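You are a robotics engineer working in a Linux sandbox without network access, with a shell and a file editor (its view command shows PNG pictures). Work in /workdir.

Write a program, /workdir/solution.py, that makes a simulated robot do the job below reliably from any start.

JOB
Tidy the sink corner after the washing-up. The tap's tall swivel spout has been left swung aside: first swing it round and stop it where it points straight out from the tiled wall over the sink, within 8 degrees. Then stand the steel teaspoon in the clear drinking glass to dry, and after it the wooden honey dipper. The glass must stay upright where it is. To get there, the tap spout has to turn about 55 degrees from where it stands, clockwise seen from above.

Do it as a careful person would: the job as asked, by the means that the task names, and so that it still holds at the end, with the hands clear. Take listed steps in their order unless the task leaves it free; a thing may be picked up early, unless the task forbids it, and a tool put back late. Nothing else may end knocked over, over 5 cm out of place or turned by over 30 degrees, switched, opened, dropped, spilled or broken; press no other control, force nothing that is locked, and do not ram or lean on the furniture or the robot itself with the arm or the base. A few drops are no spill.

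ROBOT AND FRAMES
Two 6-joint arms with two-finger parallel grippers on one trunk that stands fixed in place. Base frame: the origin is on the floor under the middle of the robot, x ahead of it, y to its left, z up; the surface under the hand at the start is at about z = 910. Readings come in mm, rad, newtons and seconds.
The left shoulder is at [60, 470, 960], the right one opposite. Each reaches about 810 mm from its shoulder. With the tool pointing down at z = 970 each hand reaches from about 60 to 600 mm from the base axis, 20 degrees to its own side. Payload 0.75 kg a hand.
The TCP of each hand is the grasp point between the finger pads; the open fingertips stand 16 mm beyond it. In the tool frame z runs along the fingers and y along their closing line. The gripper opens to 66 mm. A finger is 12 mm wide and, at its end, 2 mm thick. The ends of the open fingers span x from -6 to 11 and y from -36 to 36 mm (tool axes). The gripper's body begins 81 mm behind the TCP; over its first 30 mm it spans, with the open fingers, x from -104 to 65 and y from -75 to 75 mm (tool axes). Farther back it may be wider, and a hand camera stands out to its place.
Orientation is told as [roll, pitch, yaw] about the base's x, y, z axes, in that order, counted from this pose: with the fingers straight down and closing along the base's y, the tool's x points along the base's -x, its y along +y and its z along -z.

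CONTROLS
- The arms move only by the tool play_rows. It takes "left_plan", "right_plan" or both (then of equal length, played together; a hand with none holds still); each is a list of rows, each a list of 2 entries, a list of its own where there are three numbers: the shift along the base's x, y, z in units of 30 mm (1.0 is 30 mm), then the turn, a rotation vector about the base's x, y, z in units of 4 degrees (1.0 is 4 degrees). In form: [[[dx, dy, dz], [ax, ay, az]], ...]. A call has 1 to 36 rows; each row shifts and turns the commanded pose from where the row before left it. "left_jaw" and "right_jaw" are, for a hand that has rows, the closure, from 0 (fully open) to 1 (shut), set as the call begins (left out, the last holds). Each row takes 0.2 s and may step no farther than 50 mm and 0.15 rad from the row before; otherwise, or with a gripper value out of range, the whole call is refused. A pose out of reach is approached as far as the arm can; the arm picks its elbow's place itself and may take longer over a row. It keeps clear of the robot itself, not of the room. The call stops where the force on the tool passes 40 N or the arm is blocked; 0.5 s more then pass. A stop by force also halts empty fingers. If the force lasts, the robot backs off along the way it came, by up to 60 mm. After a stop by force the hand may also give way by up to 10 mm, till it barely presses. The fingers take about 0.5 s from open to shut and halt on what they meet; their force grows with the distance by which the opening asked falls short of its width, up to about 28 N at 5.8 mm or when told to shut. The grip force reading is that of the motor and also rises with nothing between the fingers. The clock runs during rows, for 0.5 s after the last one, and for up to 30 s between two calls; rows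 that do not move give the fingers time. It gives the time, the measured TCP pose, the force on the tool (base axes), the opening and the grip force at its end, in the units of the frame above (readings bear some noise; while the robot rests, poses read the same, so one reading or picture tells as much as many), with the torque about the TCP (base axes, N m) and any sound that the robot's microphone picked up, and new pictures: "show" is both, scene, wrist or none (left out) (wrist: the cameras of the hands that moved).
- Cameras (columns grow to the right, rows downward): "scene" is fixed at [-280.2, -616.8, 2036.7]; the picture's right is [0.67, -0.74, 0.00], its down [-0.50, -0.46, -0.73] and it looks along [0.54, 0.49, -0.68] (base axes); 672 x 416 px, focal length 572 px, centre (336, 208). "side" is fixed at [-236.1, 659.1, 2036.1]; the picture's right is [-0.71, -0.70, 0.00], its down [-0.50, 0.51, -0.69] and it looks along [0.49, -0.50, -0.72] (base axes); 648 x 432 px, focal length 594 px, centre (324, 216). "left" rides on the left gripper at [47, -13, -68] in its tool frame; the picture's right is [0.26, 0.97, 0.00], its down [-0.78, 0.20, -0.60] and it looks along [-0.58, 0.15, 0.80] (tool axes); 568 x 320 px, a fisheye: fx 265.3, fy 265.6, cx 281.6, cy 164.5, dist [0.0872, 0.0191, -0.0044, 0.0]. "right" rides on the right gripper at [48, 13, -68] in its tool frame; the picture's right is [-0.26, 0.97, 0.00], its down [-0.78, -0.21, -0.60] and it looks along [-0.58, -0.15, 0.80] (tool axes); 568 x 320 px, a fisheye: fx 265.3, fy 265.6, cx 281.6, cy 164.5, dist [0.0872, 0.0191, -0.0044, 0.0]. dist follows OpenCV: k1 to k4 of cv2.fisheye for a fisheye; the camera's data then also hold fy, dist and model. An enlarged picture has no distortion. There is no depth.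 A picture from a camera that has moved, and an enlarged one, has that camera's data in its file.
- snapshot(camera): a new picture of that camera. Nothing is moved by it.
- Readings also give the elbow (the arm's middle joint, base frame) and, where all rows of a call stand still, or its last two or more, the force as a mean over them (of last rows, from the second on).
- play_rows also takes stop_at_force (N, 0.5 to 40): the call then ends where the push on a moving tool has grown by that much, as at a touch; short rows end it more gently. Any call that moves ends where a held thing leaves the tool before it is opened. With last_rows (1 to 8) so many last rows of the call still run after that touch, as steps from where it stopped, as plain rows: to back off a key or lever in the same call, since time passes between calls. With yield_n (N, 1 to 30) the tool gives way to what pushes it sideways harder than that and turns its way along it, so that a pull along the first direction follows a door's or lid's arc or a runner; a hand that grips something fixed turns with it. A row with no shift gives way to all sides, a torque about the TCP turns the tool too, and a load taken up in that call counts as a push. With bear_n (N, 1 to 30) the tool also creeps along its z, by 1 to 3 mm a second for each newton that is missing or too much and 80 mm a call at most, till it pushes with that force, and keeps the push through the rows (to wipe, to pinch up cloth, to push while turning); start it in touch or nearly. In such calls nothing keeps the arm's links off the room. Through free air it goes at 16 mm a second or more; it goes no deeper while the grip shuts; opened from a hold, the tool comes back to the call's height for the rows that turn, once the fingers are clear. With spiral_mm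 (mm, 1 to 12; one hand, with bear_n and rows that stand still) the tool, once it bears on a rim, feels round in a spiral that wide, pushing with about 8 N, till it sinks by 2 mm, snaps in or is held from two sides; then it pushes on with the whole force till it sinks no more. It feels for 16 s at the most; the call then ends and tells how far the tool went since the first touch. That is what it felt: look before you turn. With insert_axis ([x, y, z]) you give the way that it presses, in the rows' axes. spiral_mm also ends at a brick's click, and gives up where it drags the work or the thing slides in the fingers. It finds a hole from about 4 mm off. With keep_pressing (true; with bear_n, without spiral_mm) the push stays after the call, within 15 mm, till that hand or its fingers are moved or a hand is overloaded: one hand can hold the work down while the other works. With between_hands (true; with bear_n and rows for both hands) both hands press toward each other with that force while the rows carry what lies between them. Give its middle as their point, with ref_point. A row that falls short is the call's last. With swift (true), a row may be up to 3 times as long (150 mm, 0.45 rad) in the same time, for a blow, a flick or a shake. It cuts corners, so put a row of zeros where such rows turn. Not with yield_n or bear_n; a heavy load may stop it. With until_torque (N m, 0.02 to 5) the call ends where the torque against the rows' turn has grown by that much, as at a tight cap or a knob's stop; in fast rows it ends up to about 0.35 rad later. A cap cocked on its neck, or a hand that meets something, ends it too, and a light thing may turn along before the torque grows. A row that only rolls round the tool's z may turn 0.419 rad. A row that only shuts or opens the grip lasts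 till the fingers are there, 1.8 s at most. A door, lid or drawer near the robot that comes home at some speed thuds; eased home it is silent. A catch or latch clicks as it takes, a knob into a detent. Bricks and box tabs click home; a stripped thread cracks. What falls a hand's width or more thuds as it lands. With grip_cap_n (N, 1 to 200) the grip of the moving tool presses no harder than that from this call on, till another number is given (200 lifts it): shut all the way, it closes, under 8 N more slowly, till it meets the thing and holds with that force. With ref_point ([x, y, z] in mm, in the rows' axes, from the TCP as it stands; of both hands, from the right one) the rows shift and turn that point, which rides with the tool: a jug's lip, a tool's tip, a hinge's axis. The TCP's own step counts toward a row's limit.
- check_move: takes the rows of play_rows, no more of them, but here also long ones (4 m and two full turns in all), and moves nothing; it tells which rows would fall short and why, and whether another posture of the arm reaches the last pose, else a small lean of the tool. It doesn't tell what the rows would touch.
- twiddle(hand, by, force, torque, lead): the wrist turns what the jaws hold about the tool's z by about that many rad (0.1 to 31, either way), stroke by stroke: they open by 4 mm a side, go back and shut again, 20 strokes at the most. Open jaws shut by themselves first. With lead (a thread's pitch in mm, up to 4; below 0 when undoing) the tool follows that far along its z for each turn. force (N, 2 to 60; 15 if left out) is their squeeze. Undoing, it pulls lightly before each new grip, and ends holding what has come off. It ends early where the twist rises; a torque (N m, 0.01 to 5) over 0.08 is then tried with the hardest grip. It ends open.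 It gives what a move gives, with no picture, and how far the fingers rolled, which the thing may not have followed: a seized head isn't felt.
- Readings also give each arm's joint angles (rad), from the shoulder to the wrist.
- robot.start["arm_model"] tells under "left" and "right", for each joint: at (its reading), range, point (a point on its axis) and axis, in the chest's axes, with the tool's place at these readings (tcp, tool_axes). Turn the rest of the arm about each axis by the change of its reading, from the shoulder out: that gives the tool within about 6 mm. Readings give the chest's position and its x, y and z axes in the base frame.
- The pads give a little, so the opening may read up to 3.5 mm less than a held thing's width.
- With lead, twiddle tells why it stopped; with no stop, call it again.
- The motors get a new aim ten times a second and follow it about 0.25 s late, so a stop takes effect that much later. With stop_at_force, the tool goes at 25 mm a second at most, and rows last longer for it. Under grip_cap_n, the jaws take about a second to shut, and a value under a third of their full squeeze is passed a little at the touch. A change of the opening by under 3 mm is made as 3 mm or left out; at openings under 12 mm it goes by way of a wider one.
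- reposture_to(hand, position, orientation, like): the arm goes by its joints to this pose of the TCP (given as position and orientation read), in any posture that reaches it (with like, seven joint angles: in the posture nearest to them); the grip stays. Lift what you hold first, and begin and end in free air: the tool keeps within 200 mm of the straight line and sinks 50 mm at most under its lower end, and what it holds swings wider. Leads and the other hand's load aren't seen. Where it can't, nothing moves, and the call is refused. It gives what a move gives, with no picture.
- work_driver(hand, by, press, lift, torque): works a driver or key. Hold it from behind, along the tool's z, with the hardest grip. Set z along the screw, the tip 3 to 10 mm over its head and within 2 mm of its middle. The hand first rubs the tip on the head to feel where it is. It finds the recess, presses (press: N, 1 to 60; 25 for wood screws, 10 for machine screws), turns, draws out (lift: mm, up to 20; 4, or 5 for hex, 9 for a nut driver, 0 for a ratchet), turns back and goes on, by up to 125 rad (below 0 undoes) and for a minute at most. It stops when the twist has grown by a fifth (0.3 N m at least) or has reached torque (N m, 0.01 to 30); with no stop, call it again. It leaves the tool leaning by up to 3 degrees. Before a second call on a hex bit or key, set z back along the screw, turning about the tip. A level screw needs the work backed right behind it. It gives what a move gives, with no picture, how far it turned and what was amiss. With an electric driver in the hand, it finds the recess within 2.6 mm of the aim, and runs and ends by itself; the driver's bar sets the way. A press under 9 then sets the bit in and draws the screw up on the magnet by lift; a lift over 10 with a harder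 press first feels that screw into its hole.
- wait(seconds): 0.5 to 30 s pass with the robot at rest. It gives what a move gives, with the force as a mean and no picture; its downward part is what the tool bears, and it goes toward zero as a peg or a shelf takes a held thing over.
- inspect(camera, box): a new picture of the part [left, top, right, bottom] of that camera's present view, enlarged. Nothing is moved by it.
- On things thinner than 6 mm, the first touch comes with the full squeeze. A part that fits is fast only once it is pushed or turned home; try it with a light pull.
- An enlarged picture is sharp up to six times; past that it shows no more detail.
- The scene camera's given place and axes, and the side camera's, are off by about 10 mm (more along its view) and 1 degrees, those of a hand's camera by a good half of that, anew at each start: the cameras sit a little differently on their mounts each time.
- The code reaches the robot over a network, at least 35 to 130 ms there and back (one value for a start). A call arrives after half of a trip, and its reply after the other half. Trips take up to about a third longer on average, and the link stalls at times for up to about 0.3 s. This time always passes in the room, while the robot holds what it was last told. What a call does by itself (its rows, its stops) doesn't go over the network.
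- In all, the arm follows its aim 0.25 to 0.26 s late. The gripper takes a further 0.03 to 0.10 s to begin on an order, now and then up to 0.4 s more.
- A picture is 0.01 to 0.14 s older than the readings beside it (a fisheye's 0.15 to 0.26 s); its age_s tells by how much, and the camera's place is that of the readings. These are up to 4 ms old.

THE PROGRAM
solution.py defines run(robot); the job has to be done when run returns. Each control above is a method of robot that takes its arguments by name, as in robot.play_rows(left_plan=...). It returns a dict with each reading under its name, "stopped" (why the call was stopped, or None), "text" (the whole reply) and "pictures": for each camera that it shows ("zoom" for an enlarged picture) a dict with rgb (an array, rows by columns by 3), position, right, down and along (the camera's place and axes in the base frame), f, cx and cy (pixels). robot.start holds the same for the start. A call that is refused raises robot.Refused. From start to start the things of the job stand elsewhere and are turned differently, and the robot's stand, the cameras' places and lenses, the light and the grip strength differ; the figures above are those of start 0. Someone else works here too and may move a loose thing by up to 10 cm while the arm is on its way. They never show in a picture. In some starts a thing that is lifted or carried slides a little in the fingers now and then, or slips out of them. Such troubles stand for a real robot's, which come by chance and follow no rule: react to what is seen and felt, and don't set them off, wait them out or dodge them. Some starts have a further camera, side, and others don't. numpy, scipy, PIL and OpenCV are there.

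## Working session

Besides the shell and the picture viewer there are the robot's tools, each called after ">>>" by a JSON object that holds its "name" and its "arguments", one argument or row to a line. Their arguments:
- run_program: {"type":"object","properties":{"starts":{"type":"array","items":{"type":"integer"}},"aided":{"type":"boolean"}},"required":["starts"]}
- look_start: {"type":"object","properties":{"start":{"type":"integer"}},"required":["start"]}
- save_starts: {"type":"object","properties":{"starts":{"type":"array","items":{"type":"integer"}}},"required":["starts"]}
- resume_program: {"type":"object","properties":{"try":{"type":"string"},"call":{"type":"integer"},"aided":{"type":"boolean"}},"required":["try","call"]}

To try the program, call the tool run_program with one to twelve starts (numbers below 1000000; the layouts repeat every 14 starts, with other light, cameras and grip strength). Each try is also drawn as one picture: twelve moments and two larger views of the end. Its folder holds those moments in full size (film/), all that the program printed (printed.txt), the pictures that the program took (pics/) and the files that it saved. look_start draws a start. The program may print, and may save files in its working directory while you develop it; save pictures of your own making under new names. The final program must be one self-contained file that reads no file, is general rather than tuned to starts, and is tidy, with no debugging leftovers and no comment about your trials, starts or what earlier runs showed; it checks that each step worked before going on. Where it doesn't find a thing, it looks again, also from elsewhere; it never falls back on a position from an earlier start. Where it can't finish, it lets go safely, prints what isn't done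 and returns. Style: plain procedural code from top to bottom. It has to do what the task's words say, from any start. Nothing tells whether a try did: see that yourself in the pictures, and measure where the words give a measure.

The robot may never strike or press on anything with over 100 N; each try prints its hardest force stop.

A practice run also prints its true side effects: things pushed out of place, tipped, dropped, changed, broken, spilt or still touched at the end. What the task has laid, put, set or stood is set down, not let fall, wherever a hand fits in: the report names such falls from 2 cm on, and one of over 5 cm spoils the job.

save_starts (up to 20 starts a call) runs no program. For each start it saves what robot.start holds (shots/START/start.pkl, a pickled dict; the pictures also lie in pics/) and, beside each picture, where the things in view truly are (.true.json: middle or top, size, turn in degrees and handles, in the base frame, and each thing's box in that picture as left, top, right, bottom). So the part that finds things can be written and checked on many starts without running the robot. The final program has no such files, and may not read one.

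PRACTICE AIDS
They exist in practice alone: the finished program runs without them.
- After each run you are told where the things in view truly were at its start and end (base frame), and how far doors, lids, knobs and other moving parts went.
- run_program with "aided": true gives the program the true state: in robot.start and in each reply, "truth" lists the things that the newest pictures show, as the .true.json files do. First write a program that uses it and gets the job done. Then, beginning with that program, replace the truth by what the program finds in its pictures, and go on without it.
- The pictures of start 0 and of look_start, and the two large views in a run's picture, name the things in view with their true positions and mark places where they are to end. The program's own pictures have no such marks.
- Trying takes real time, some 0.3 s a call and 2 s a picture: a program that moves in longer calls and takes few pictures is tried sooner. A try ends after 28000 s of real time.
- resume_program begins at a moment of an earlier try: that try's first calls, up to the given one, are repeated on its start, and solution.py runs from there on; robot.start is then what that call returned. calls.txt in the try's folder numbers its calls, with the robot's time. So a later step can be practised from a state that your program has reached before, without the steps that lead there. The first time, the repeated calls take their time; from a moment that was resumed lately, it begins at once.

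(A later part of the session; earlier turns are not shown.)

```bash
cd /workdir && cat src/e_plan.py src/f_move.py
```

```text
# ---------------------------------------------------------------- Planning grips and poses

def make_load(name, stub, tilt, side):
    """How a thing sits in the tool when pinched at stub from its end, with the fingers tilted toward its head."""
    c, s = np.cos(tilt), np.sin(tilt)
    normal = np.array([side * s, 0, -c])
    return {"name": name, "stub": stub, "tilt": tilt, "along": np.array([side * c, 0, s]), "normal": normal,
            "grip": [0, 0, FINGER_END] + (height(name, stub) - FINGER_HALF * abs(s)) * normal}


def load_points(load, s):
    """Points of the held thing's centre line, at the distances s from the end of its handle."""
    s = np.array(s, float)[..., None]
    rise = height(load["name"], s) - height(load["name"], load["stub"])
    return load["grip"] + (s - load["stub"]) * load["along"] + rise * load["normal"]


def arm_balls(hand, q, width, load=None):
    """Spheres that cover the arm, the hand and its load; the first eight are the fingers."""
    p, R, elbow, wrist = forward(hand, q)
    y = width / 2
    finger = (1, 10, 7), (3, -8, 12), (6, -28, 19), (9, -50, 27)
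    balls = [(0, s * (y + dy), z, r) for s in (-1, 1) for dy, z, r in finger]
    balls += [(0, s * dy, z, r) for s in (-1, 1) for dy, z, r in ((y + 12, -76, 22), (55, -96, 27), (28, -102, 30))]
    balls += [(0, 0, z, 36) for z in (-115, -145, -175, -200)]
    balls += [(52, 13 if hand == "right" else -13, -76, 17), (-82, 0, -110, 33), (-45, 0, -130, 20)]
    if load is not None:
        balls += [(*load_points(load, s), r) for s, r in ((5, 5), (65, 6), (90, 7), (110, 14), (128, 14))]
    balls = np.array(balls, float)
    shoulder = S["arm"][hand]["point"][1]
    links = [wrist + t * (elbow - wrist) for t in np.linspace(0.15, 1, 6)]
    links += [elbow + t * (shoulder - elbow) for t in (0.25, 0.5)]
    centres = np.concatenate([p[:, None] + balls[:, :3] @ R.transpose(0, 2, 1), np.stack(links, 1)], 1)
    return centres, np.r_[balls[:, 3], np.full(len(links), 38.0)]


def clearance(hand, q, width, load=None, near=(), skip=()):
    """Least gap in mm between the arm and the room, for rows of joint angles; the fingers may come near some things."""
    centres, radii = arm_balls(hand, q, width, load)
    gaps = {"counter": centres[..., 2] - COUNTER, "wall": S["wall"] - centres @ flat(S["facing"])}
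    for name, posts in S["posts"].items():
        gaps[name] = np.full(centres.shape[:2], np.inf)
        for x, y, radius, top in posts:
            side, above = np.hypot(centres[..., 0] - x, centres[..., 1] - y) - radius, centres[..., 2] - top
            gap = np.hypot(np.maximum(side, 0), np.maximum(above, 0)) + np.minimum(np.maximum(side, above), 0)
            gaps[name] = np.minimum(gaps[name], gap)
    if "arm" not in skip:
        others, sizes = arm_balls(OTHER[hand], joints(OTHER[hand]), 66)
        gaps["arm"] = ball_gaps(centres, others[0], sizes + 10)
    if S["tap"] is not None:
        spout = tap_spine(*S["tap"])[::2]
        gaps["tap"] = ball_gaps(centres, spout, np.full(len(spout), TAP_TUBE + 15))
    fingers = 30 * (np.arange(len(radii)) < 8)
    return np.min([(gaps[name] - radii + fingers * (name in near)).min(1) for name in gaps if name not in skip], 0)


def ball_gaps(points, centres, radii):
    return (cdist(points.reshape(-1, 3), centres.reshape(-1, 3)) - radii).min(1).reshape(points.shape[:-1])


def shortfall(value, good, least):
    return np.where(value < least, np.inf, 2 * np.clip((good - value) / (good - least), 0, 1) ** 2)


def posture(hand, p, R):
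    """Joint angles for rows of poses and a cost that is infinite where the arm has no room to correct."""
    q, spare = inverse(hand, p, R)
    limits = S["arm"][hand]["range"]
    room = np.minimum(q - limits[:, 0], limits[:, 1] - q).min(1)
    cost = shortfall(spare, 60, 22) + shortfall(room, 0.4, 0.1) + shortfall(q[:, 4], 0.55, 0.22)
    return q, cost + 0.15 * q[:, 3] ** 2


def add_clearance(cost, hand, q, width, good, least, **args):
    fine = np.isfinite(cost)
    if fine.any():
        cost[fine] += 1.5 * shortfall(clearance(hand, q[fine], width, **args), good, least)
    return cost


def within_reach(hand, p, R):
    """The points p, drawn level toward the shoulder where the arm would be stretched."""
    p = np.array(p, float, ndmin=2)
    inward = unit((S["arm"][hand]["point"][1] - p) * LEVEL)
    return p + inward * np.clip(1.1 * (32 - inverse(hand, p, R)[1]), 0, 45)[:, None]


def frame(a, b):
    b = unit(b - a * (a * b).sum(-1, keepdims=True))
    return np.stack([a, b, np.cross(a, b)], -1)


def lying_poses(load, points, headings, roll=0.0):
    """TCP and tool axes that go with the load when it lies on the counter at rows of points and headings."""
    along = flat(headings)
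    R = frame(along, np.cos(roll) * UP + np.sin(roll) * np.cross(UP, along)) @ frame(load["along"], load["normal"]).T
    grip = points + (load["stub"] - STUB[load["name"]]) * along + height(load["name"], load["stub"]) * UP
    return grip - R @ load["grip"], R


def lying_costs(hand, load, points, headings, roll=0.0):
    p, R = lying_poses(load, points, headings, roll)
    q, cost = inverse(hand, p, R)[0], posture(hand, p + HOVER * UP, R)[1]
    above, cost_above = posture(hand, within_reach(hand, p + LIFT * UP, R), R)
    cost += np.where(np.isfinite(cost_above) & (np.abs(above - q).max(1) < 1), 0, np.inf)
    return q, add_clearance(cost, hand, q, PICK_WIDTH, 28, 9, near=("counter",), skip=(load["name"], "arm"))


def best_spots(name, hanging, avoid):
    """For rows of directions in which a thing hangs: the spot in the glass for its tip, and the room it has there.

    It has to lean toward the wall that is nearest: let go, it then rests on the rim there and does not fall across.
    """
    from_tip, radii, walls = np.array([(22, SHAPES[name][:, 2].max(), 31), (65, 4, 34), (90, 4, 37)]).T
    spots = lattice(span(0, 18, 1.5), span(0, 18, 1.5), [0])
    spots = spots[spots @ avoid <= 0]
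    from_above = spots[:, None, None] - from_tip[:, None] * hanging[:, None] * LEVEL
    room = walls - np.linalg.norm(from_above, axis=-1)
    if S["stood"] is not None:
        room = np.minimum(room, 3 + ball_gaps(from_above, S["stood"] * LEVEL, SHAPES[SPOON][:, 2]))
    outward = spots @ unit(-hanging * LEVEL).T
    fall = np.sqrt(33 ** 2 - (spots ** 2).sum(1, keepdims=True) + outward ** 2) - outward
    room = np.minimum((room - radii).min(2), 28 - fall)
    return spots[room.argmax(0)], room.max(0)


def placing(load, R, spots):
    """For rows of tool axes: the TCP with the tip down at the spot, and how much higher the rim keeps the fingers."""
    low = spots + (GLASS_FLOOR + 2) * UP - R @ load_points(load, LENGTH)
    edges = low[:, None] + finger_edges(np.linspace(0, 75, 11)).reshape(-1, 3) @ R.transpose(0, 2, 1)
    over_glass = np.hypot(edges[..., 0], edges[..., 1]) < GLASS_RADIUS + 8
    short = np.maximum(GLASS_HEIGHT + 7 - np.where(over_glass, edges[..., 2], np.inf).min(1), 0)
    return S["glass"] + low + short[:, None] * UP, short


def hanging_way(load):
    return unit(load_points(load, LENGTH) - load["grip"])


def plan_stand(hand, load, near=None, avoid=np.zeros(3)):
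    """The cheapest pose with the load down in the glass, if need be near given joint angles and away from one side."""
    toward, lean = lattice(np.radians(np.arange(0, 360, 20)), [0.16, 0.24]).T
    hanging = -np.cos(lean)[:, None] * UP - np.sin(lean)[:, None] * flat(toward)
    spots, room = best_spots(load["name"], hanging, avoid)
    out = S["glass"] - S["arm"][hand]["point"][1]
    off, k = lattice(np.radians(span(0, 80, 8)), np.arange(len(lean))).T
    heading, k = np.arctan2(out[1], out[0]) + off, k.astype(int)
    R = frame(hanging[k], flat(heading)) @ frame(hanging_way(load), np.eye(3)[2]).T
    low, short = placing(load, R, spots[k])
    q, cost = posture(hand, low, R)
    q_over, cost_over = posture(hand, low + OVER * UP, R)
    cost = np.maximum(cost, cost_over) + np.where(np.abs(q_over - q).max(1) < 1.2, 0, np.inf)
    cost += 0.3 * off ** 2 + shortfall(-short, 0, -12) + 2 * shortfall(room[k], 5, -9)
    cost += 0.4 * (1 - np.cos(toward[k] - heading)) * (load["name"] == SPOON)
    if near is not None:
        cost += np.abs(q_over - near).sum(1)
    cost = add_clearance(cost, hand, q, PICK_WIDTH, 24, 8, near=("glass", "stood"), skip=("arm", load["name"]))
    best = np.argmin(cost)
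    return {"cost": cost[best], "R": R[best], "low": low[best], "q": q[best], "q_over": q_over[best],
            "hanging": hanging[k[best]], "spot": spots[k[best]]}


def standing_grips(name):
    """Every hand and load from which the thing can be stood in the glass, with the plan for that."""
    loads = [make_load(name, STUB[name], tilt, side) for tilt in np.radians(span(15, 25, 5)) for side in (-1, 1)]
    grips = [(hand, load, plan_stand(hand, load)) for hand in OTHER for load in loads]
    return [grip for grip in grips if np.isfinite(grip[2]["cost"])]


def direct_costs(grips, points, headings):
    """For each grip and each lying pose, the cost of taking the thing there and standing it in the glass."""
    costs = [np.full(len(points), np.inf)]
    for hand, load, stand in grips:
        q, cost = lying_costs(hand, load, points, headings)
        cost += stand["cost"] + ((load["tilt"] - 0.2) / 0.45) ** 2 + 0.1 * np.abs(stand["q_over"] - q).sum(1)
        costs.insert(-1, cost)
    return np.array(costs)


def handier_places(thing, grips):
    """Bare places near the thing from which a grip leads to the glass: points, headings and their costs, best first."""
    x, y, _ = thing["point"]
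    places = lattice(span(x, 240, 30), span(y, 240, 30), [COUNTER], span(0, 3, np.pi / 8))
    marks = np.linspace(0, LENGTH, 6) - STUB[thing["name"]]
    line = places[:, None, :3] + marks[:, None] * flat(places[:, 3])[:, None]
    room = np.minimum(find_bare(thing)(line), np.linalg.norm(line - S["glass"], axis=-1) - GLASS_RADIUS - 10).min(1)
    points, headings, room = places[room > 22, :3], places[room > 22, 3], room[room > 22]
    if not len(points):
        return points, headings, room
    cost = direct_costs(grips, points, headings).min(0) + shortfall(room, 50, 22) + HANDY / 2
    cost += np.linalg.norm(points - thing["point"], axis=1) / 200 + 0.3 * np.abs(wrap(headings - thing["heading"]))
    few = np.argsort(cost)[:150]
    return points[few], headings[few], cost[few]


def plan_pick(thing):
    """Hand and load with which to take the thing; where no grip leads to the glass, also a place to lay it first."""
    name, here = thing["name"], (thing["point"][None], np.array([thing["heading"]]))
    grips = standing_grips(name)
    costs = direct_costs(grips, *here)[:, 0]
    best = {"cost": costs.min(), "roll": 0.0, "lay": None}
    if np.isfinite(best["cost"]):
        best["hand"], best["load"] = grips[costs.argmin()][:2]
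    if best["cost"] < HANDY:
        return best

    points, headings, onward = handier_places(thing, grips)
    pinches = lattice([STUB[name], 72, 86], span(0, 0.9, 0.175), [-1, 1], span(0, 0.6, 0.2))
    for hand in OTHER:
        for stub, tilt, side, roll in pinches:
            load = make_load(name, stub, tilt, side)
            q, cost = lying_costs(hand, load, *here, roll)
            cost = cost[0] + (tilt / 0.6) ** 2 + (roll / 0.22) ** 2 + 0.5 * (stub != 72)
            if cost + onward.min(initial=np.inf) < best["cost"]:
                q_lay, total = lying_costs(hand, load, points, headings)
                total += cost + onward + 0.1 * np.abs(q_lay - q).sum(1)
                k = total.argmin()
                if total[k] < best["cost"]:
                    best = {"cost": total[k], "hand": hand, "load": load, "roll": roll, "lay": (points[k], headings[k])}
    if not np.isfinite(best["cost"]):
        raise Trouble("no hand can take the " + name)
    return best


def view_poses(hand, target, dips, distances):
    """Poses from which the hand camera sees the target between the open fingers, with sights, joints and costs."""
    out = target - S["arm"][hand]["point"][1]
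    off, dip, roll, distance = lattice(span(0, 1.0, 0.167), np.radians(dips), span(0, 2, 1), distances).T
    heading = np.arctan2(out[1], out[0]) + off
    sight = np.cos(dip)[:, None] * flat(heading) - np.sin(dip)[:, None] * UP
    R = turn(roll[:, None] * sight) @ frame(sight, -flat(heading)) @ frame(BETWEEN_FINGERS, np.array([1.0, 0, 0])).T
    p = target - distance[:, None] * sight - R @ HAND_CAMERA
    q, cost = posture(hand, p, R)
    cost += (distance - distances[0]) / 120 + ((dip - dip.mean()) / 0.25) ** 2 + 0.15 * roll ** 2
    return p, R, sight, q, add_clearance(cost, hand, q, 66, 55, 28)


def plan_watch(hand, stand, sights):
    """A pose from which the free hand sees the glass past the busy arm, from a side that is not among the sights."""
    rim = S["glass"] + GLASS_HEIGHT * UP
    p, R, sight, q, cost = view_poses(hand, rim + 35 * UP, (26, 36, 46), np.arange(270.0, 460, 45))
    theirs, their_sizes = arm_balls(OTHER[hand], np.array([joints(OTHER[hand]), stand["q"]]), 40)
    mine, my_sizes = arm_balls(hand, q, 66)
    cost += shortfall((ball_gaps(mine, theirs, np.tile(their_sizes, 2)) - my_sizes).min(1), 85, 45)
    line = rim + 35 * UP - np.linspace(20, 270, 9)[:, None] * sight[:, None]
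    cost += 3 * np.clip(1 - ball_gaps(line, theirs[:, 8:], np.tile(their_sizes[8:], 2)).min(1) / 45, 0, 2)
    cost += 2 * np.abs(sight @ stand["R"][:, 2] + 0.3)
    for other in sights:
        cost += 4 * np.clip((sight @ other - 0.6) / 0.3, 0, 2)
    for camera in S["drift"]:
        line = np.linspace(rim + 35 * UP, S["robot"].start["pictures"][camera]["position"], 30)[3:]
        cost += np.clip(1 - (ball_gaps(mine, line, 0) - my_sizes).min(1) / 60, 0, 1.5)
    k = np.argmin(cost)
    if not np.isfinite(cost[k]):
        raise Trouble("no place from which to watch the glass")
    return p[k], R[k]


# ---------------------------------------------------------------- Moving

def holds(hand):
    return 0.8 < S["last"][hand + "_width"] < 12


def play(hand, p, R):
    """Play the steps between the given poses; returns why the arm stopped, if it did."""
    shifts = np.diff(p, axis=0) / 30
    turns = Rot.from_matrix(R[1:] @ R[:-1].transpose(0, 2, 1)).as_rotvec() / np.radians(4)
    held = holds(hand)
    stopped = call("play_rows", **{hand + "_plan": np.stack([shifts, turns], 1).tolist()})["stopped"]
    if held and not holds(hand):
        raise Slipped("the %s hand lost what it held" % hand)
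    return stopped


def eased(n):
    t = np.linspace(0, 1, n + 1)
    return 0.5 * t + 0.25 * (1 - np.cos(np.pi * t))


def shift(hand, by, spin=np.zeros(3), step=15.0):
    t = eased(int(np.clip(np.ceil(max(np.linalg.norm(by) / step, np.linalg.norm(spin) / 0.07)), 1, 36)))[:, None]
    return play(hand, t * by, turn(t * spin))


def slide(hand, p, R, within=3.0, tries=3, step=15.0):
    """Go straight to a pose, and make up for what the soft joints leave over."""
    stops = 0
    for _ in range(tries):
        here, axes = pose(hand)
        spin = Rot.from_matrix(R @ axes.T).as_rotvec()
        if np.linalg.norm(p - here) < within and np.linalg.norm(spin) < 0.035:
            break
        stopped = shift(hand, p - here, spin, step)
        stops += bool(stopped)
        if stops > 1:
            raise Trouble("the %s arm was stopped: %s" % (hand, stopped))


def jaws(hand, width, rows=3, cap=200):
    order = {hand + "_plan": [[[0, 0, 0], [0, 0, 0]]] * rows, hand + "_jaw": float(1 - width / 66), "grip_cap_n": cap}
    for _ in range(2):
        if not call("play_rows", **order)["stopped"]:
            break


def exposure(hand, ways, load):
    """For each way, how long it has the load near the counter's edge or the sink, where it could not be picked up."""
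    q = ways[:, :-1] + np.linspace(0, 1, 7)[:, None, None, None] * np.diff(ways, axis=1)
    p, R = forward(hand, q.reshape(-1, 6))[:2]
    middle = (p + R @ load_points(load, 90) - S["tap"][0]).reshape(*q.shape[:-1], 3)
    inside = np.minimum(middle @ flat(S["facing"]) + COUNTER_DEPTH - TAP_TO_WALL,
                        np.abs(middle @ flat(S["facing"] + np.pi / 2)) - SINK_HALF_WIDTH)
    risk = (np.maximum(90 + 0.3 * middle[..., 2] - inside, 0) / 50) ** 2
    rows = np.maximum(np.linalg.norm(np.diff(middle, axis=0), axis=-1) / 22, np.abs(np.diff(q, axis=0)).max(-1) / 0.14)
    return 0.05 * (rows * (risk[1:] + risk[:-1])).sum((0, 2))


def route(hand, goal, load):
    """Joint angles to pass on the way to the goal, as directly as the room allows and with a load over the counter."""
    ends = np.array([joints(hand), goal])
    room = dict(width=S["last"][hand + "_width"], load=load, skip=(load["name"],) if load else ())
    end_gaps = clearance(hand, ends, **room)
    p, R = forward(hand, ends)[:2]
    vias = []
    for k in (0, 1):
        inward = unit((S["arm"][hand]["point"][1] - p[k]) * LEVEL)
        by = np.array([(50, 20), (100, 50), (0, 80), (150, 110), (60, 170), (200, 200)]) @ [UP, inward]
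        if load:
            by = np.r_[by, lattice([0, 60, 120], [-70, 0, 70], [0, 50, 110])]
        axes = np.tile(R[k], (len(by), 1, 1))
        q, cost = posture(hand, within_reach(hand, p[k] + by, axes), axes)
        vias.append([ends[k], *q[np.isfinite(cost) & (np.abs(q - ends[k]).max(1) < 1.3)]])
    ways = np.array([[ends[0], a, b, goal] for a in vias[0] for b in vias[1]])
    legs = np.abs(np.diff(ways[..., :3], axis=1)).sum(2)
    ways = ways[np.argsort((legs + 0.1 * (legs > 0)).sum(1) + (exposure(hand, ways, load) if load else 0))]
    margins = []
    for way in ways:
        q = np.concatenate([np.linspace(a, b, 25) for a, b in zip(way, way[1:])])
        need = np.minimum((end_gaps - 2 + 0.15 * cdist(forward(hand, q)[0], p)).min(1), 32)
        margins.append((clearance(hand, q, **room) - need).min())
        if margins[-1] >= 0:
            break
    if max(margins) < -15:
        raise Trouble("no clear way for the %s arm" % hand)
    way = ways[np.argmax(margins)]
    return way[np.r_[True, np.diff(way, axis=0).any(1)]]


def travel(hand, p, R, load=None):
    """Go to a pose by the joints, clear of the room."""
    goal, stops = inverse(hand, p, R)[0][0], 0
    for _ in range(5):
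        way = route(hand, goal, load)
        q = way[:1]
        for a, b in zip(way, way[1:]):
            tcp, axes = forward(hand, np.linspace(a, b, 21))[:2]
            longest = np.linalg.norm(np.diff(tcp, axis=0), axis=1).max() / (22 if load else 34)
            widest = Rot.from_matrix(axes[1:] @ axes[:-1].transpose(0, 2, 1)).magnitude().max() / 0.1
            n = int(np.ceil(max(20 * longest, 20 * widest, np.abs(b - a).max() / 0.14, 1)))
            q = np.r_[q, a + eased(n)[1:, None] * (b - a)]
        stopped = play(hand, *forward(hand, q[:37])[:2])
        stops += bool(stopped)
        if stops > 1:
            raise Trouble("the %s arm was stopped: %s" % (hand, stopped))
        if np.linalg.norm(pose(hand)[0] - p) < 40 and np.abs(joints(hand) - goal).max() < 0.4:
            return slide(hand, p, R, within=6, tries=1)
    raise Trouble("the %s arm did not get where it was sent" % hand)


def rise(hand, by):
    p, R = pose(hand)
    slide(hand, within_reach(hand, p + by * UP, R)[0], R, within=10, tries=2, step=12)


def sink(hand, goal, step):
    """Go down to the goal in short steps, keeping to the line over it; returns whether the hand was held up."""
    heights, stops, width = [pose(hand)[0][2]], 0, S["last"][hand + "_width"]
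    while heights[-1] > goal[2] + 1.5:
        if shift(hand, np.clip((goal - pose(hand)[0]) * [0.6, 0.6, 1], [-2, -2, -step], 2)):
            heights, stops = [], stops + 1
        heights.append(pose(hand)[0][2])
        under_way = len(heights) > 3 and (heights[0] - heights[-1] > 4 or len(heights) > 9)
        twisted = holds(hand) and abs(S["last"][hand + "_width"] - width) > 1.2
        if stops > 2 or twisted or under_way and heights[-3] - heights[-1] < 0.4 * step:
            return True
    return False


def touch_down(hand, p):
    """Rest the fingertips lightly on the counter, which they are expected to meet with the TCP at p."""
    if not sink(hand, p - 25 * UP, 3) or pose(hand)[0][2] > p[2] + 16:
        raise Trouble("the fingers did not find the counter")
    shift(hand, 4 * UP)


def park(back=0.0):
    """Take both hands to where they began, or that much nearer to the robot; the lower one goes first."""
    for hand in sorted(OTHER, key=lambda hand: pose(hand)[0][2]):
        p, R = S["home"][hand]
        p = p - [back, 0, 0]
        if np.linalg.norm(pose(hand)[0] - p) > 25:
            travel(hand, p, R)
        if S["last"][hand + "_width"] < 60:
            jaws(hand, 66)
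```

```bash
cd /workdir && cat src/g_job.py
```

```text
# ---------------------------------------------------------------- The job

def looks(low, high, zoom):
    """Sets of pictures of a box: from the fixed cameras, again with the arms drawn back, then from the hands."""
    yield fixed_views(low, high, zoom)
    park(back=130)
    yield fixed_views(low, high, zoom)
    middle, size = np.mean([low, high], 0), np.subtract(high, low)
    for x, y in ((-0.25, 0), (0.1, 0), (-0.25, -0.28), (0.1, -0.28), (-0.25, 0.28), (0.1, 0.28)):
        target = middle + size * [x, y, 0]
        hand = "left" if target[1] > 0 else "right"
        p, R, _, _, cost = view_poses(hand, target, (20, 40, 55, 70), np.arange(380.0, 660, 45))
        cost += np.where((p[:, 2] > COUNTER + 210) & (p[:, 0] < 420), 0, np.inf)
        if np.isfinite(cost.min()):
            travel(hand, p[cost.argmin()], R[cost.argmin()])
            yield [hand_view(hand)]


def tap_box(foot):
    return foot + [-230, -230, 70], foot + [50, 230, 370]


def locate_tap():
    """Find the wall and the spout; returns the spout's foot as each fixed camera places it."""
    S["facing"] = np.mean([find_facing(cam) for cam in fixed_views([190, -450, COUNTER], [850, 600, COUNTER], 1)])
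    swing = S["facing"] + np.pi + TAP_TURN
    for cams in looks([560, -500, COUNTER + 70], [900, 550, COUNTER + 370], 1):
        found = {}
        for cam in cams:
            foot, heading, sure = find_tap(cam, span(780, 130, 6), span(25, 525, 6), swing)
            close = fixed_view(cam["name"], *tap_box(foot), 2) if cam["name"] in S["drift"] else None
            if close is not None:
                foot, heading, sure = find_tap(close, span(foot[0], 30, 6), span(foot[1], 30, 6), swing)
            if sure > 0.4:
                found[cam["name"]] = foot, heading, sure
        if found:
            best = max(found.values(), key=lambda fit: fit[2])[0]
            found = {camera: fit for camera, fit in found.items() if np.linalg.norm(fit[0] - best) < 110}
            feet, headings, _ = zip(*found.values())
            foot = np.mean(feet, 0) * LEVEL + COUNTER * UP
            S.update(tap=(foot, np.mean(headings)), wall=foot @ flat(S["facing"]) + TAP_TO_WALL)
            return {camera: fit[0] - S["drift"][camera] for camera, fit in found.items() if camera in S["drift"]}
    raise Trouble("the tap was not found")


def spout_error(reach):
    """How far the spout stands from straight out, looking that far round from where the hand has led it."""
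    foot, swing = S["tap"]
    near, far = [], []
    for camera, own_foot in S["feet"].items():
        cam = fixed_view(camera, *tap_box(foot), 2)
        heading, sure = find_swing(cam, own_foot + S["drift"][camera], swing, reach)
        end_on = unit((foot + TAP_BEND * flat(heading) - cam["position"]) * LEVEL) @ flat(heading)
        expected = abs(heading - swing) < 0.22
        if sure > (0.27 if expected else 0.38):
            (near if expected else far).append((heading, 0.02 + end_on ** 2))
    headings, weights = zip(*(far if far and not near else near + [(swing, 0.15)]))
    S["tap"] = foot, np.average(headings, weights=weights)
    return S["tap"][1] - S["facing"] - np.pi


def lead_spout(depth):
    """Take the spout gently by its mouth, that deep between the fingers, and lead it round to straight out."""
    foot, swing = S["tap"]
    hand = "left" if foot[1] > 0 else "right"
    mouth = foot + 2 * TAP_BEND * flat(swing) + TAP_GRIP * UP
    out = foot - S["arm"][hand]["point"][1]
    off = swing - S["facing"] - np.pi
    R = tool_axes(np.arctan2(out[1], out[0]) - 0.4 + 0.3 * off, np.radians(68))
    travel(hand, mouth - 170 * R[:, 2], R)
    try:
        cams = []
        for reach, back in ((81, 110), (36, 60), (22, -depth)):
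            cams = cams[-1:] + [hand_view(hand)]
            mouth, sure = find_mouth(cams, mouth, swing, reach)
            if sure < 0.25:
                raise Trouble("the hand did not find the spout")
            slide(hand, mouth - back * R[:, 2] - 6 * UP, R, within=3 + back / 20)
        jaws(hand, 0, rows=6, cap=10)
        if not 12 < S["last"][hand + "_width"] < 30:
            raise Trouble("the fingers missed the spout")
        for share in (0.96, 1, 1, 1):
            swing, first = S["tap"][1], pose(hand)[0]
            t = -share * off * eased(int(3 + 22 * min(abs(off), 1.4)))
            stopped = play(hand, 2 * TAP_BEND * flat(swing + t), turn(0.3 * t[:, None] * UP))
            arm = 2 * TAP_BEND * flat(swing) + pose(hand)[0] - first
            S["tap"] = foot, swing + wrap(np.arctan2(arm[1], arm[0]) - swing)
            off = spout_error(0.25)
            if stopped or abs(off) < np.radians(2.5) or S["last"][hand + "_width"] < 12:
                break
    finally:
        jaws(hand, 66)
        p, R = pose(hand)
        slide(hand, p - 105 * R[:, 2], R, within=15, tries=2)


def turn_tap():
    """Lead the spout round until it is seen to stay straight out with the hand gone."""
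    S["feet"] = locate_tap()
    for depth in (18, 26, 11, 30):
        try:
            lead_spout(depth)
        except Trouble as trouble:
            print("Trying again:", trouble)
        park()
        off = abs(spout_error(TAP_TURN + 0.25))
        if off < np.radians(4.5):
            return
    if off > np.radians(7):
        raise Trouble("the spout could not be set straight")


def place_glass(cams):
    """Find the glass, and bring the fixed cameras that see it to agree on its place."""
    fits = [(cam, *find_glass(cam, span(500, 310, 5), span(-100, 330, 5))) for cam in cams]
    best = max(fits, key=lambda fit: fit[2], default=(None, None, 0))
    if best[2] < 0.58:
        return False
    fits = [fit for fit in fits if fit[2] >= 0.58 and np.linalg.norm(fit[1] - best[1]) < 100]
    S["glass"] = np.mean([fit[1] for fit in fits], 0)
    S["posts"]["glass"] = [(*S["glass"][:2], GLASS_RADIUS + 1, COUNTER + GLASS_HEIGHT)]
    if S["stood"] is not None:
        S["posts"]["stood"] = [(x, y, 5, z) for x, y, z in S["glass"] + S["stood"] if z > COUNTER + GLASS_HEIGHT]
    for cam, glass, _ in fits:
        cam["position"] += S["glass"] - glass
        if cam["name"] in S["drift"]:
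            S["drift"][cam["name"]] += S["glass"] - glass
    return True


def place_thing(cams, name, shun):
    """The surest sighting of the thing on the counter, or None; at the shunned point the fixed cameras do not count."""
    fits = [find_lying(cam, name, span(490, 290, 5), span(-100, 320, 5), span(0, np.pi, 0.1)) for cam in cams]
    if shun is not None:
        fits = [fit for fit in fits if fit["cam"]["name"] in OTHER or np.linalg.norm(fit["point"] - shun) > 15]
    thing = max((fit for fit in fits if fit["sure"] > SURE[name]), key=lambda fit: fit["sure"], default=None)
    if thing:
        S["posts"][name] = [(x, y, 14, COUNTER + 24) for x, y, _ in lying_spine(thing)[::3]]
    return thing


def survey(name, shun):
    """Find the glass, the named thing and what stands round them."""
    glass = thing = None
    for cams in looks(*WORKTOP, 3):
        if glass and cams[0]["name"] in OTHER:
            moved, sure = aligned(cams[0], 76)
            cams = [moved] if sure > 0.48 else cams
        glass = glass or place_glass(cams)
        bystanders = max((find_bystanders(cam) for cam in cams), key=len, default=[])
        if len(bystanders) > len(S["posts"].get("bystanders", [])) - 3:
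            S["posts"]["bystanders"] = bystanders
        thing = place_thing(cams, name, shun) or thing
        if name == SPOON:
            place_thing(cams, DIPPER, None)
        if glass and thing:
            return thing
    raise Missing("the %s was not found" % (name if glass else "glass"))


def sight(hand, thing, stub=None):
    """The thing as the hand's camera sees it near where it was seen before, or None; close up, give the stub."""
    reach, step, least = (24, 2, 0.28) if stub else (66, 3, 0.35)
    xs, ys = (span(middle, reach, step) for middle in thing["point"][:2])
    seen = find_lying(hand_view(hand), thing["name"], xs, ys, span(thing["heading"], 0.36, 0.06), stub)
    return seen if seen["sure"] > least else None


def look_over(thing, plan):
    """Bring the hand over the thing and return it as seen from there, or None."""
    hand = plan["hand"]
    p, R = lying_poses(plan["load"], thing["point"], thing["heading"], plan["roll"])
    middle = lying_spine(thing)[6]
    angle, distance = lattice([0.3, 0.45, 0.6, 0.75], [200, 230, 260]).T
    places = middle - (HAND_CAMERA + distance[:, None] * np.c_[-np.sin(angle), 0 * angle, np.cos(angle)]) @ R.T
    places = within_reach(hand, places, R)
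    q, cost = posture(hand, places, np.tile(R, (len(places), 1, 1)))
    cost = np.minimum(cost, 9) + ((angle - 0.45) / 0.2) ** 2 + (distance - 200) / 40
    cost += np.clip(45 - clearance(hand, q, 66), 0, None) / 5
    travel(hand, places[cost.argmin()], R)
    return sight(hand, thing)


def can_take(thing, plan):
    """Whether the planned grip still has room with the thing lying there."""
    hand = plan["hand"]
    p, R = lying_poses(plan["load"], thing["point"], thing["heading"], plan["roll"])
    q, spare = inverse(hand, [p, p + HOVER * UP], [R, R])
    return spare[1] > 12 and clearance(hand, q, PICK_WIDTH, near=("counter",), skip=(thing["name"],))[0] > 6


def take(thing, plan):
    """Pinch the handle, with the fingertips down on the counter, and lift the thing."""
    hand, load = plan["hand"], plan["load"]
    p, R = lying_poses(load, thing["point"], thing["heading"], plan["roll"])
    jaws(hand, PICK_WIDTH + 8)
    travel(hand, p + 45 * UP, R)
    for _ in range(3):
        slide(hand, p + HOVER * UP, R)
        thing = sight(hand, thing, load["stub"])
        if thing is None:
            raise Trouble("the %s is not under the fingers" % load["name"])
        before, (p, R) = p, lying_poses(load, thing["point"], thing["heading"], plan["roll"])
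        if np.linalg.norm(p - before) < 8:
            break
    jaws(hand, PICK_WIDTH)
    slide(hand, p + 18 * UP, R, within=2, tries=5)
    touch_down(hand, p + PICK_WIDTH / 2 * abs(np.sin(plan["roll"])) * UP)
    if plan["roll"]:
        jaws(hand, 16)
        shift(hand, -9 * abs(np.sin(plan["roll"])) * UP)
    jaws(hand, 0, rows=4)
    if not holds(hand):
        raise Trouble("the fingers missed the " + load["name"])
    S["taken"][hand] = load, *pose(hand)
    rise(hand, LIFT)
    S["posts"].pop(load["name"], None)


def lay_down(hand, load, p, R):
    """Lay the held thing on the counter, where that pose of the tool has it, and lift the hand off."""
    travel(hand, within_reach(hand, p + 50 * UP, R)[0], R, load)
    slide(hand, p + 22 * UP, R, step=8)
    touch_down(hand, p)
    jaws(hand, PICK_WIDTH)
    rise(hand, LIFT)


def glass_views(eye, high):
    """Pictures of the glass and the space that high over it, each brought to agree on the glass's place."""
    cams = fixed_views(S["glass"] - [90, 90, 10], S["glass"] + [90, 90, high], 4) + [hand_view(eye)]
    fits = [aligned(cam, 76 if cam["name"] == eye else 24) for cam in cams]
    return [cam for cam, sure in fits if sure > 0.48]


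def measure(hand, held, reach):
    """Update where the held thing is over the glass, with the other hand watching from a side that is still lacking."""
    eye, rim = OTHER[hand], S["glass"] + GLASS_HEIGHT * UP
    cams, sights = [], [unit(rim - S["robot"].start["pictures"]["scene"]["position"])]
    for again in range(3):
        if again or not held["watched"]:
            travel(eye, *plan_watch(eye, held["stand"], sights))
            held["watched"] = True
        fresh = glass_views(eye, 310 if reach > 20 else 240)
        cams = fresh + [cam for cam in cams if cam["name"] == eye]
        sights.append(unit(rim - pose(eye)[0] - pose(eye)[1] @ HAND_CAMERA))
        if not holds(hand):
            raise Slipped("the %s hand lost what it held" % hand)
        if not cams:
            continue
        p, R = pose(hand)
        offset, load, sure = find_held(cams, held["load"], p + held["offset"], R, S["last"][hand + "_width"], reach)
        good = np.array([unit(rim - cam["position"]) for cam, value in zip(cams, sure) if value > 0.36 - 0.05 * again])
        if len(good) and (reach < 20 or np.abs(good @ good.T).min() < 0.88):
            held.update(offset=held["offset"] + offset, load=load)
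            return fresh
    raise Trouble("the %s could not be seen over the glass" % held["load"]["name"])


def lean_error(hand, held):
    """The turn of the hand that makes the thing hang as planned."""
    return np.cross(pose(hand)[1] @ hanging_way(held["load"]), held["stand"]["hanging"])


def bring_over(hand, held, avoid):
    """Hold the thing head down over the glass, planning anew with what is seen there; returns the pictures."""
    cams = []
    for again in range(4):
        stand = held["stand"] = plan_stand(hand, held["load"], joints(hand) if again else None, avoid)
        if not np.isfinite(stand["cost"]):
            raise Trouble("the %s cannot be stood in the glass with this grip" % held["load"]["name"])
        if again == 3 or again and np.linalg.norm(lean_error(hand, held)) < 0.17:
            break
        travel(hand, stand["low"] + OVER * UP - held["offset"], stand["R"], held["load"])
        cams = measure(hand, held, 54)
        if held["load"]["name"] == DIPPER:
            spine, sure = find_stood(cams, S["empty"], SPOON, S["glass"])
            if np.sum(sure > 0.25) > 1:
                S["stood"] = spine
    return {cam["name"]: cam for cam in cams}


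def lower_in(hand, held):
    """Line the tip up over its spot and lower it to the floor of the glass; returns whether it got there."""
    def low(R=None):
        R = pose(hand)[1] if R is None else R
        return placing(held["load"], R[None], held["stand"]["spot"])[0][0] - held["offset"]

    R = turn(lean_error(hand, held)) @ pose(hand)[1]
    slide(hand, low(R) + OVER * UP, R, within=5)
    sink(hand, low() + (GLASS_HEIGHT + 10) * UP, 12)
    for _ in range(4):
        R = turn(lean_error(hand, held)) @ pose(hand)[1]
        slide(hand, np.r_[low(R)[:2], pose(hand)[0][2]], R, within=1.8, tries=8)
        measure(hand, held, 12)
        if np.linalg.norm((low() - pose(hand)[0])[:2]) < 3 and np.linalg.norm(lean_error(hand, held)) < 0.07:
            break
    line = low()
    blocked = sink(hand, line + 28 * UP, 5)
    for _ in range(3):
        measure(hand, held, 9)
        left = (pose(hand)[0] - low())[2]
        if blocked or left < 6:
            break
        blocked = sink(hand, np.r_[line[:2] + np.clip(0.5 * (low() - line)[:2], -4, 4), low()[2]], 4)
    return left < 14 and np.linalg.norm((low() - pose(hand)[0])[:2]) < 18


def stand_in_glass(hand, load):
    """Stand the held thing in the glass, by sight; returns whether it is seen there after the hand has left."""
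    name, avoid = load["name"], np.zeros(3)
    held = {"load": load, "offset": np.zeros(3), "watched": False}
    for _ in range(3):
        before = bring_over(hand, held, avoid)
        if name == SPOON:
            S["empty"] = {camera: cam for camera, cam in before.items() if camera in S["drift"]}
        if lower_in(hand, held):
            break
        avoid = held["stand"]["spot"]
        rise(hand, held["stand"]["low"][2] + OVER - pose(hand)[0][2])
    else:
        raise Trouble("the %s does not go down into the glass" % name)
    jaws(hand, PICK_WIDTH, rows=5)
    p, R = pose(hand)
    slide(hand, p + 40 * UP, R, within=12, step=10)
    slide(hand, p + 50 * UP - 50 * R[:, 2], R, within=15, tries=2)
    S["posts"]["stood"] = [(*S["glass"][:2], GLASS_RADIUS + 25, COUNTER + LENGTH)]
    travel(hand, *S["home"][hand])
    spine, sure = find_stood(glass_views(OTHER[hand], 170), before, name, S["glass"])
    if name == SPOON:
        S["stood"] = spine
    return sure.max(initial=0) > 0.25


def recover():
    """Get the hands clear and parked; a thing that is still held is laid back where it was taken."""
    for hand in OTHER:
        if holds(hand) and hand in S["taken"]:
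            load, p, R = S["taken"][hand]
            if clearance(hand, joints(hand), 8, load, skip=("arm", load["name"]))[0] < 20:
                rise(hand, 110)
            lay_down(hand, load, p, R)
        elif clearance(hand, joints(hand), PICK_WIDTH, skip=("arm", "tap"))[0] < 20:
            jaws(hand, PICK_WIDTH)
            rise(hand, LIFT)
    park()


def put_in_glass(name):
    """Find the thing, take it and stand it in the glass, beginning anew after any trouble.

    If the hand does not find it where the fixed cameras saw it, it has either been moved, and then shows elsewhere,
    or those cameras are off: they are then corrected by what the hand saw, or their sighting is shunned.
    """
    doubted = shun = None
    leeway, let_go = 35, False
    for _ in range(10):
        try:
            thing = survey(name, shun)
            if doubted and np.linalg.norm(thing["point"] - doubted[0]) < 8:
                if doubted[1] is None:
                    shun = doubted[0]
                else:
                    leeway = 50
                    for drift in S["drift"].values():
                        drift += doubted[1] - doubted[0]
                thing = survey(name, shun)
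            park()
            doubted, plan = None, plan_pick(thing)
            hand, load = plan["hand"], plan["load"]
            seen = look_over(thing, plan)
            if (seen is None or np.linalg.norm(seen["point"] - thing["point"]) > leeway
                    or leeway == 35 and not can_take(seen, plan)):
                doubted = thing["point"], seen and seen["point"]
                raise Trouble("the %s is not where it was seen" % name)
            take(seen, plan)
            if plan["lay"]:
                lay_down(hand, load, *lying_poses(load, *plan["lay"]))
            elif stand_in_glass(hand, load):
                return park()
            else:
                let_go = True
        except Missing:
            if not let_go:
                raise
            print("The %s left the hand at the glass and lies nowhere else." % name)
            return park()
        except Trouble as trouble:
            print("Trying again:", trouble)
            if isinstance(trouble, Slipped):
                let_go = any(np.linalg.norm((pose(hand)[0] - S["glass"]) * LEVEL) < 70 for hand in OTHER)
        recover()
    raise Trouble("too many tries with the " + name)


def run(robot):
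    setup(robot)
    steps = ["swing the spout straight out", "stand the teaspoon in the glass", "stand the honey dipper in the glass"]
    try:
        turn_tap()
        steps.pop(0)
        for name in (SPOON, DIPPER):
            put_in_glass(name)
            steps.pop(0)
        print("Done.")
    except (Trouble, robot.Refused) as trouble:
        print("Gave up:", trouble)
        try:
            recover()
        except (Trouble, robot.Refused) as trouble:
            print("The hands could not be cleared:", trouble)
        print("Not done:", "; ".join(steps))
```

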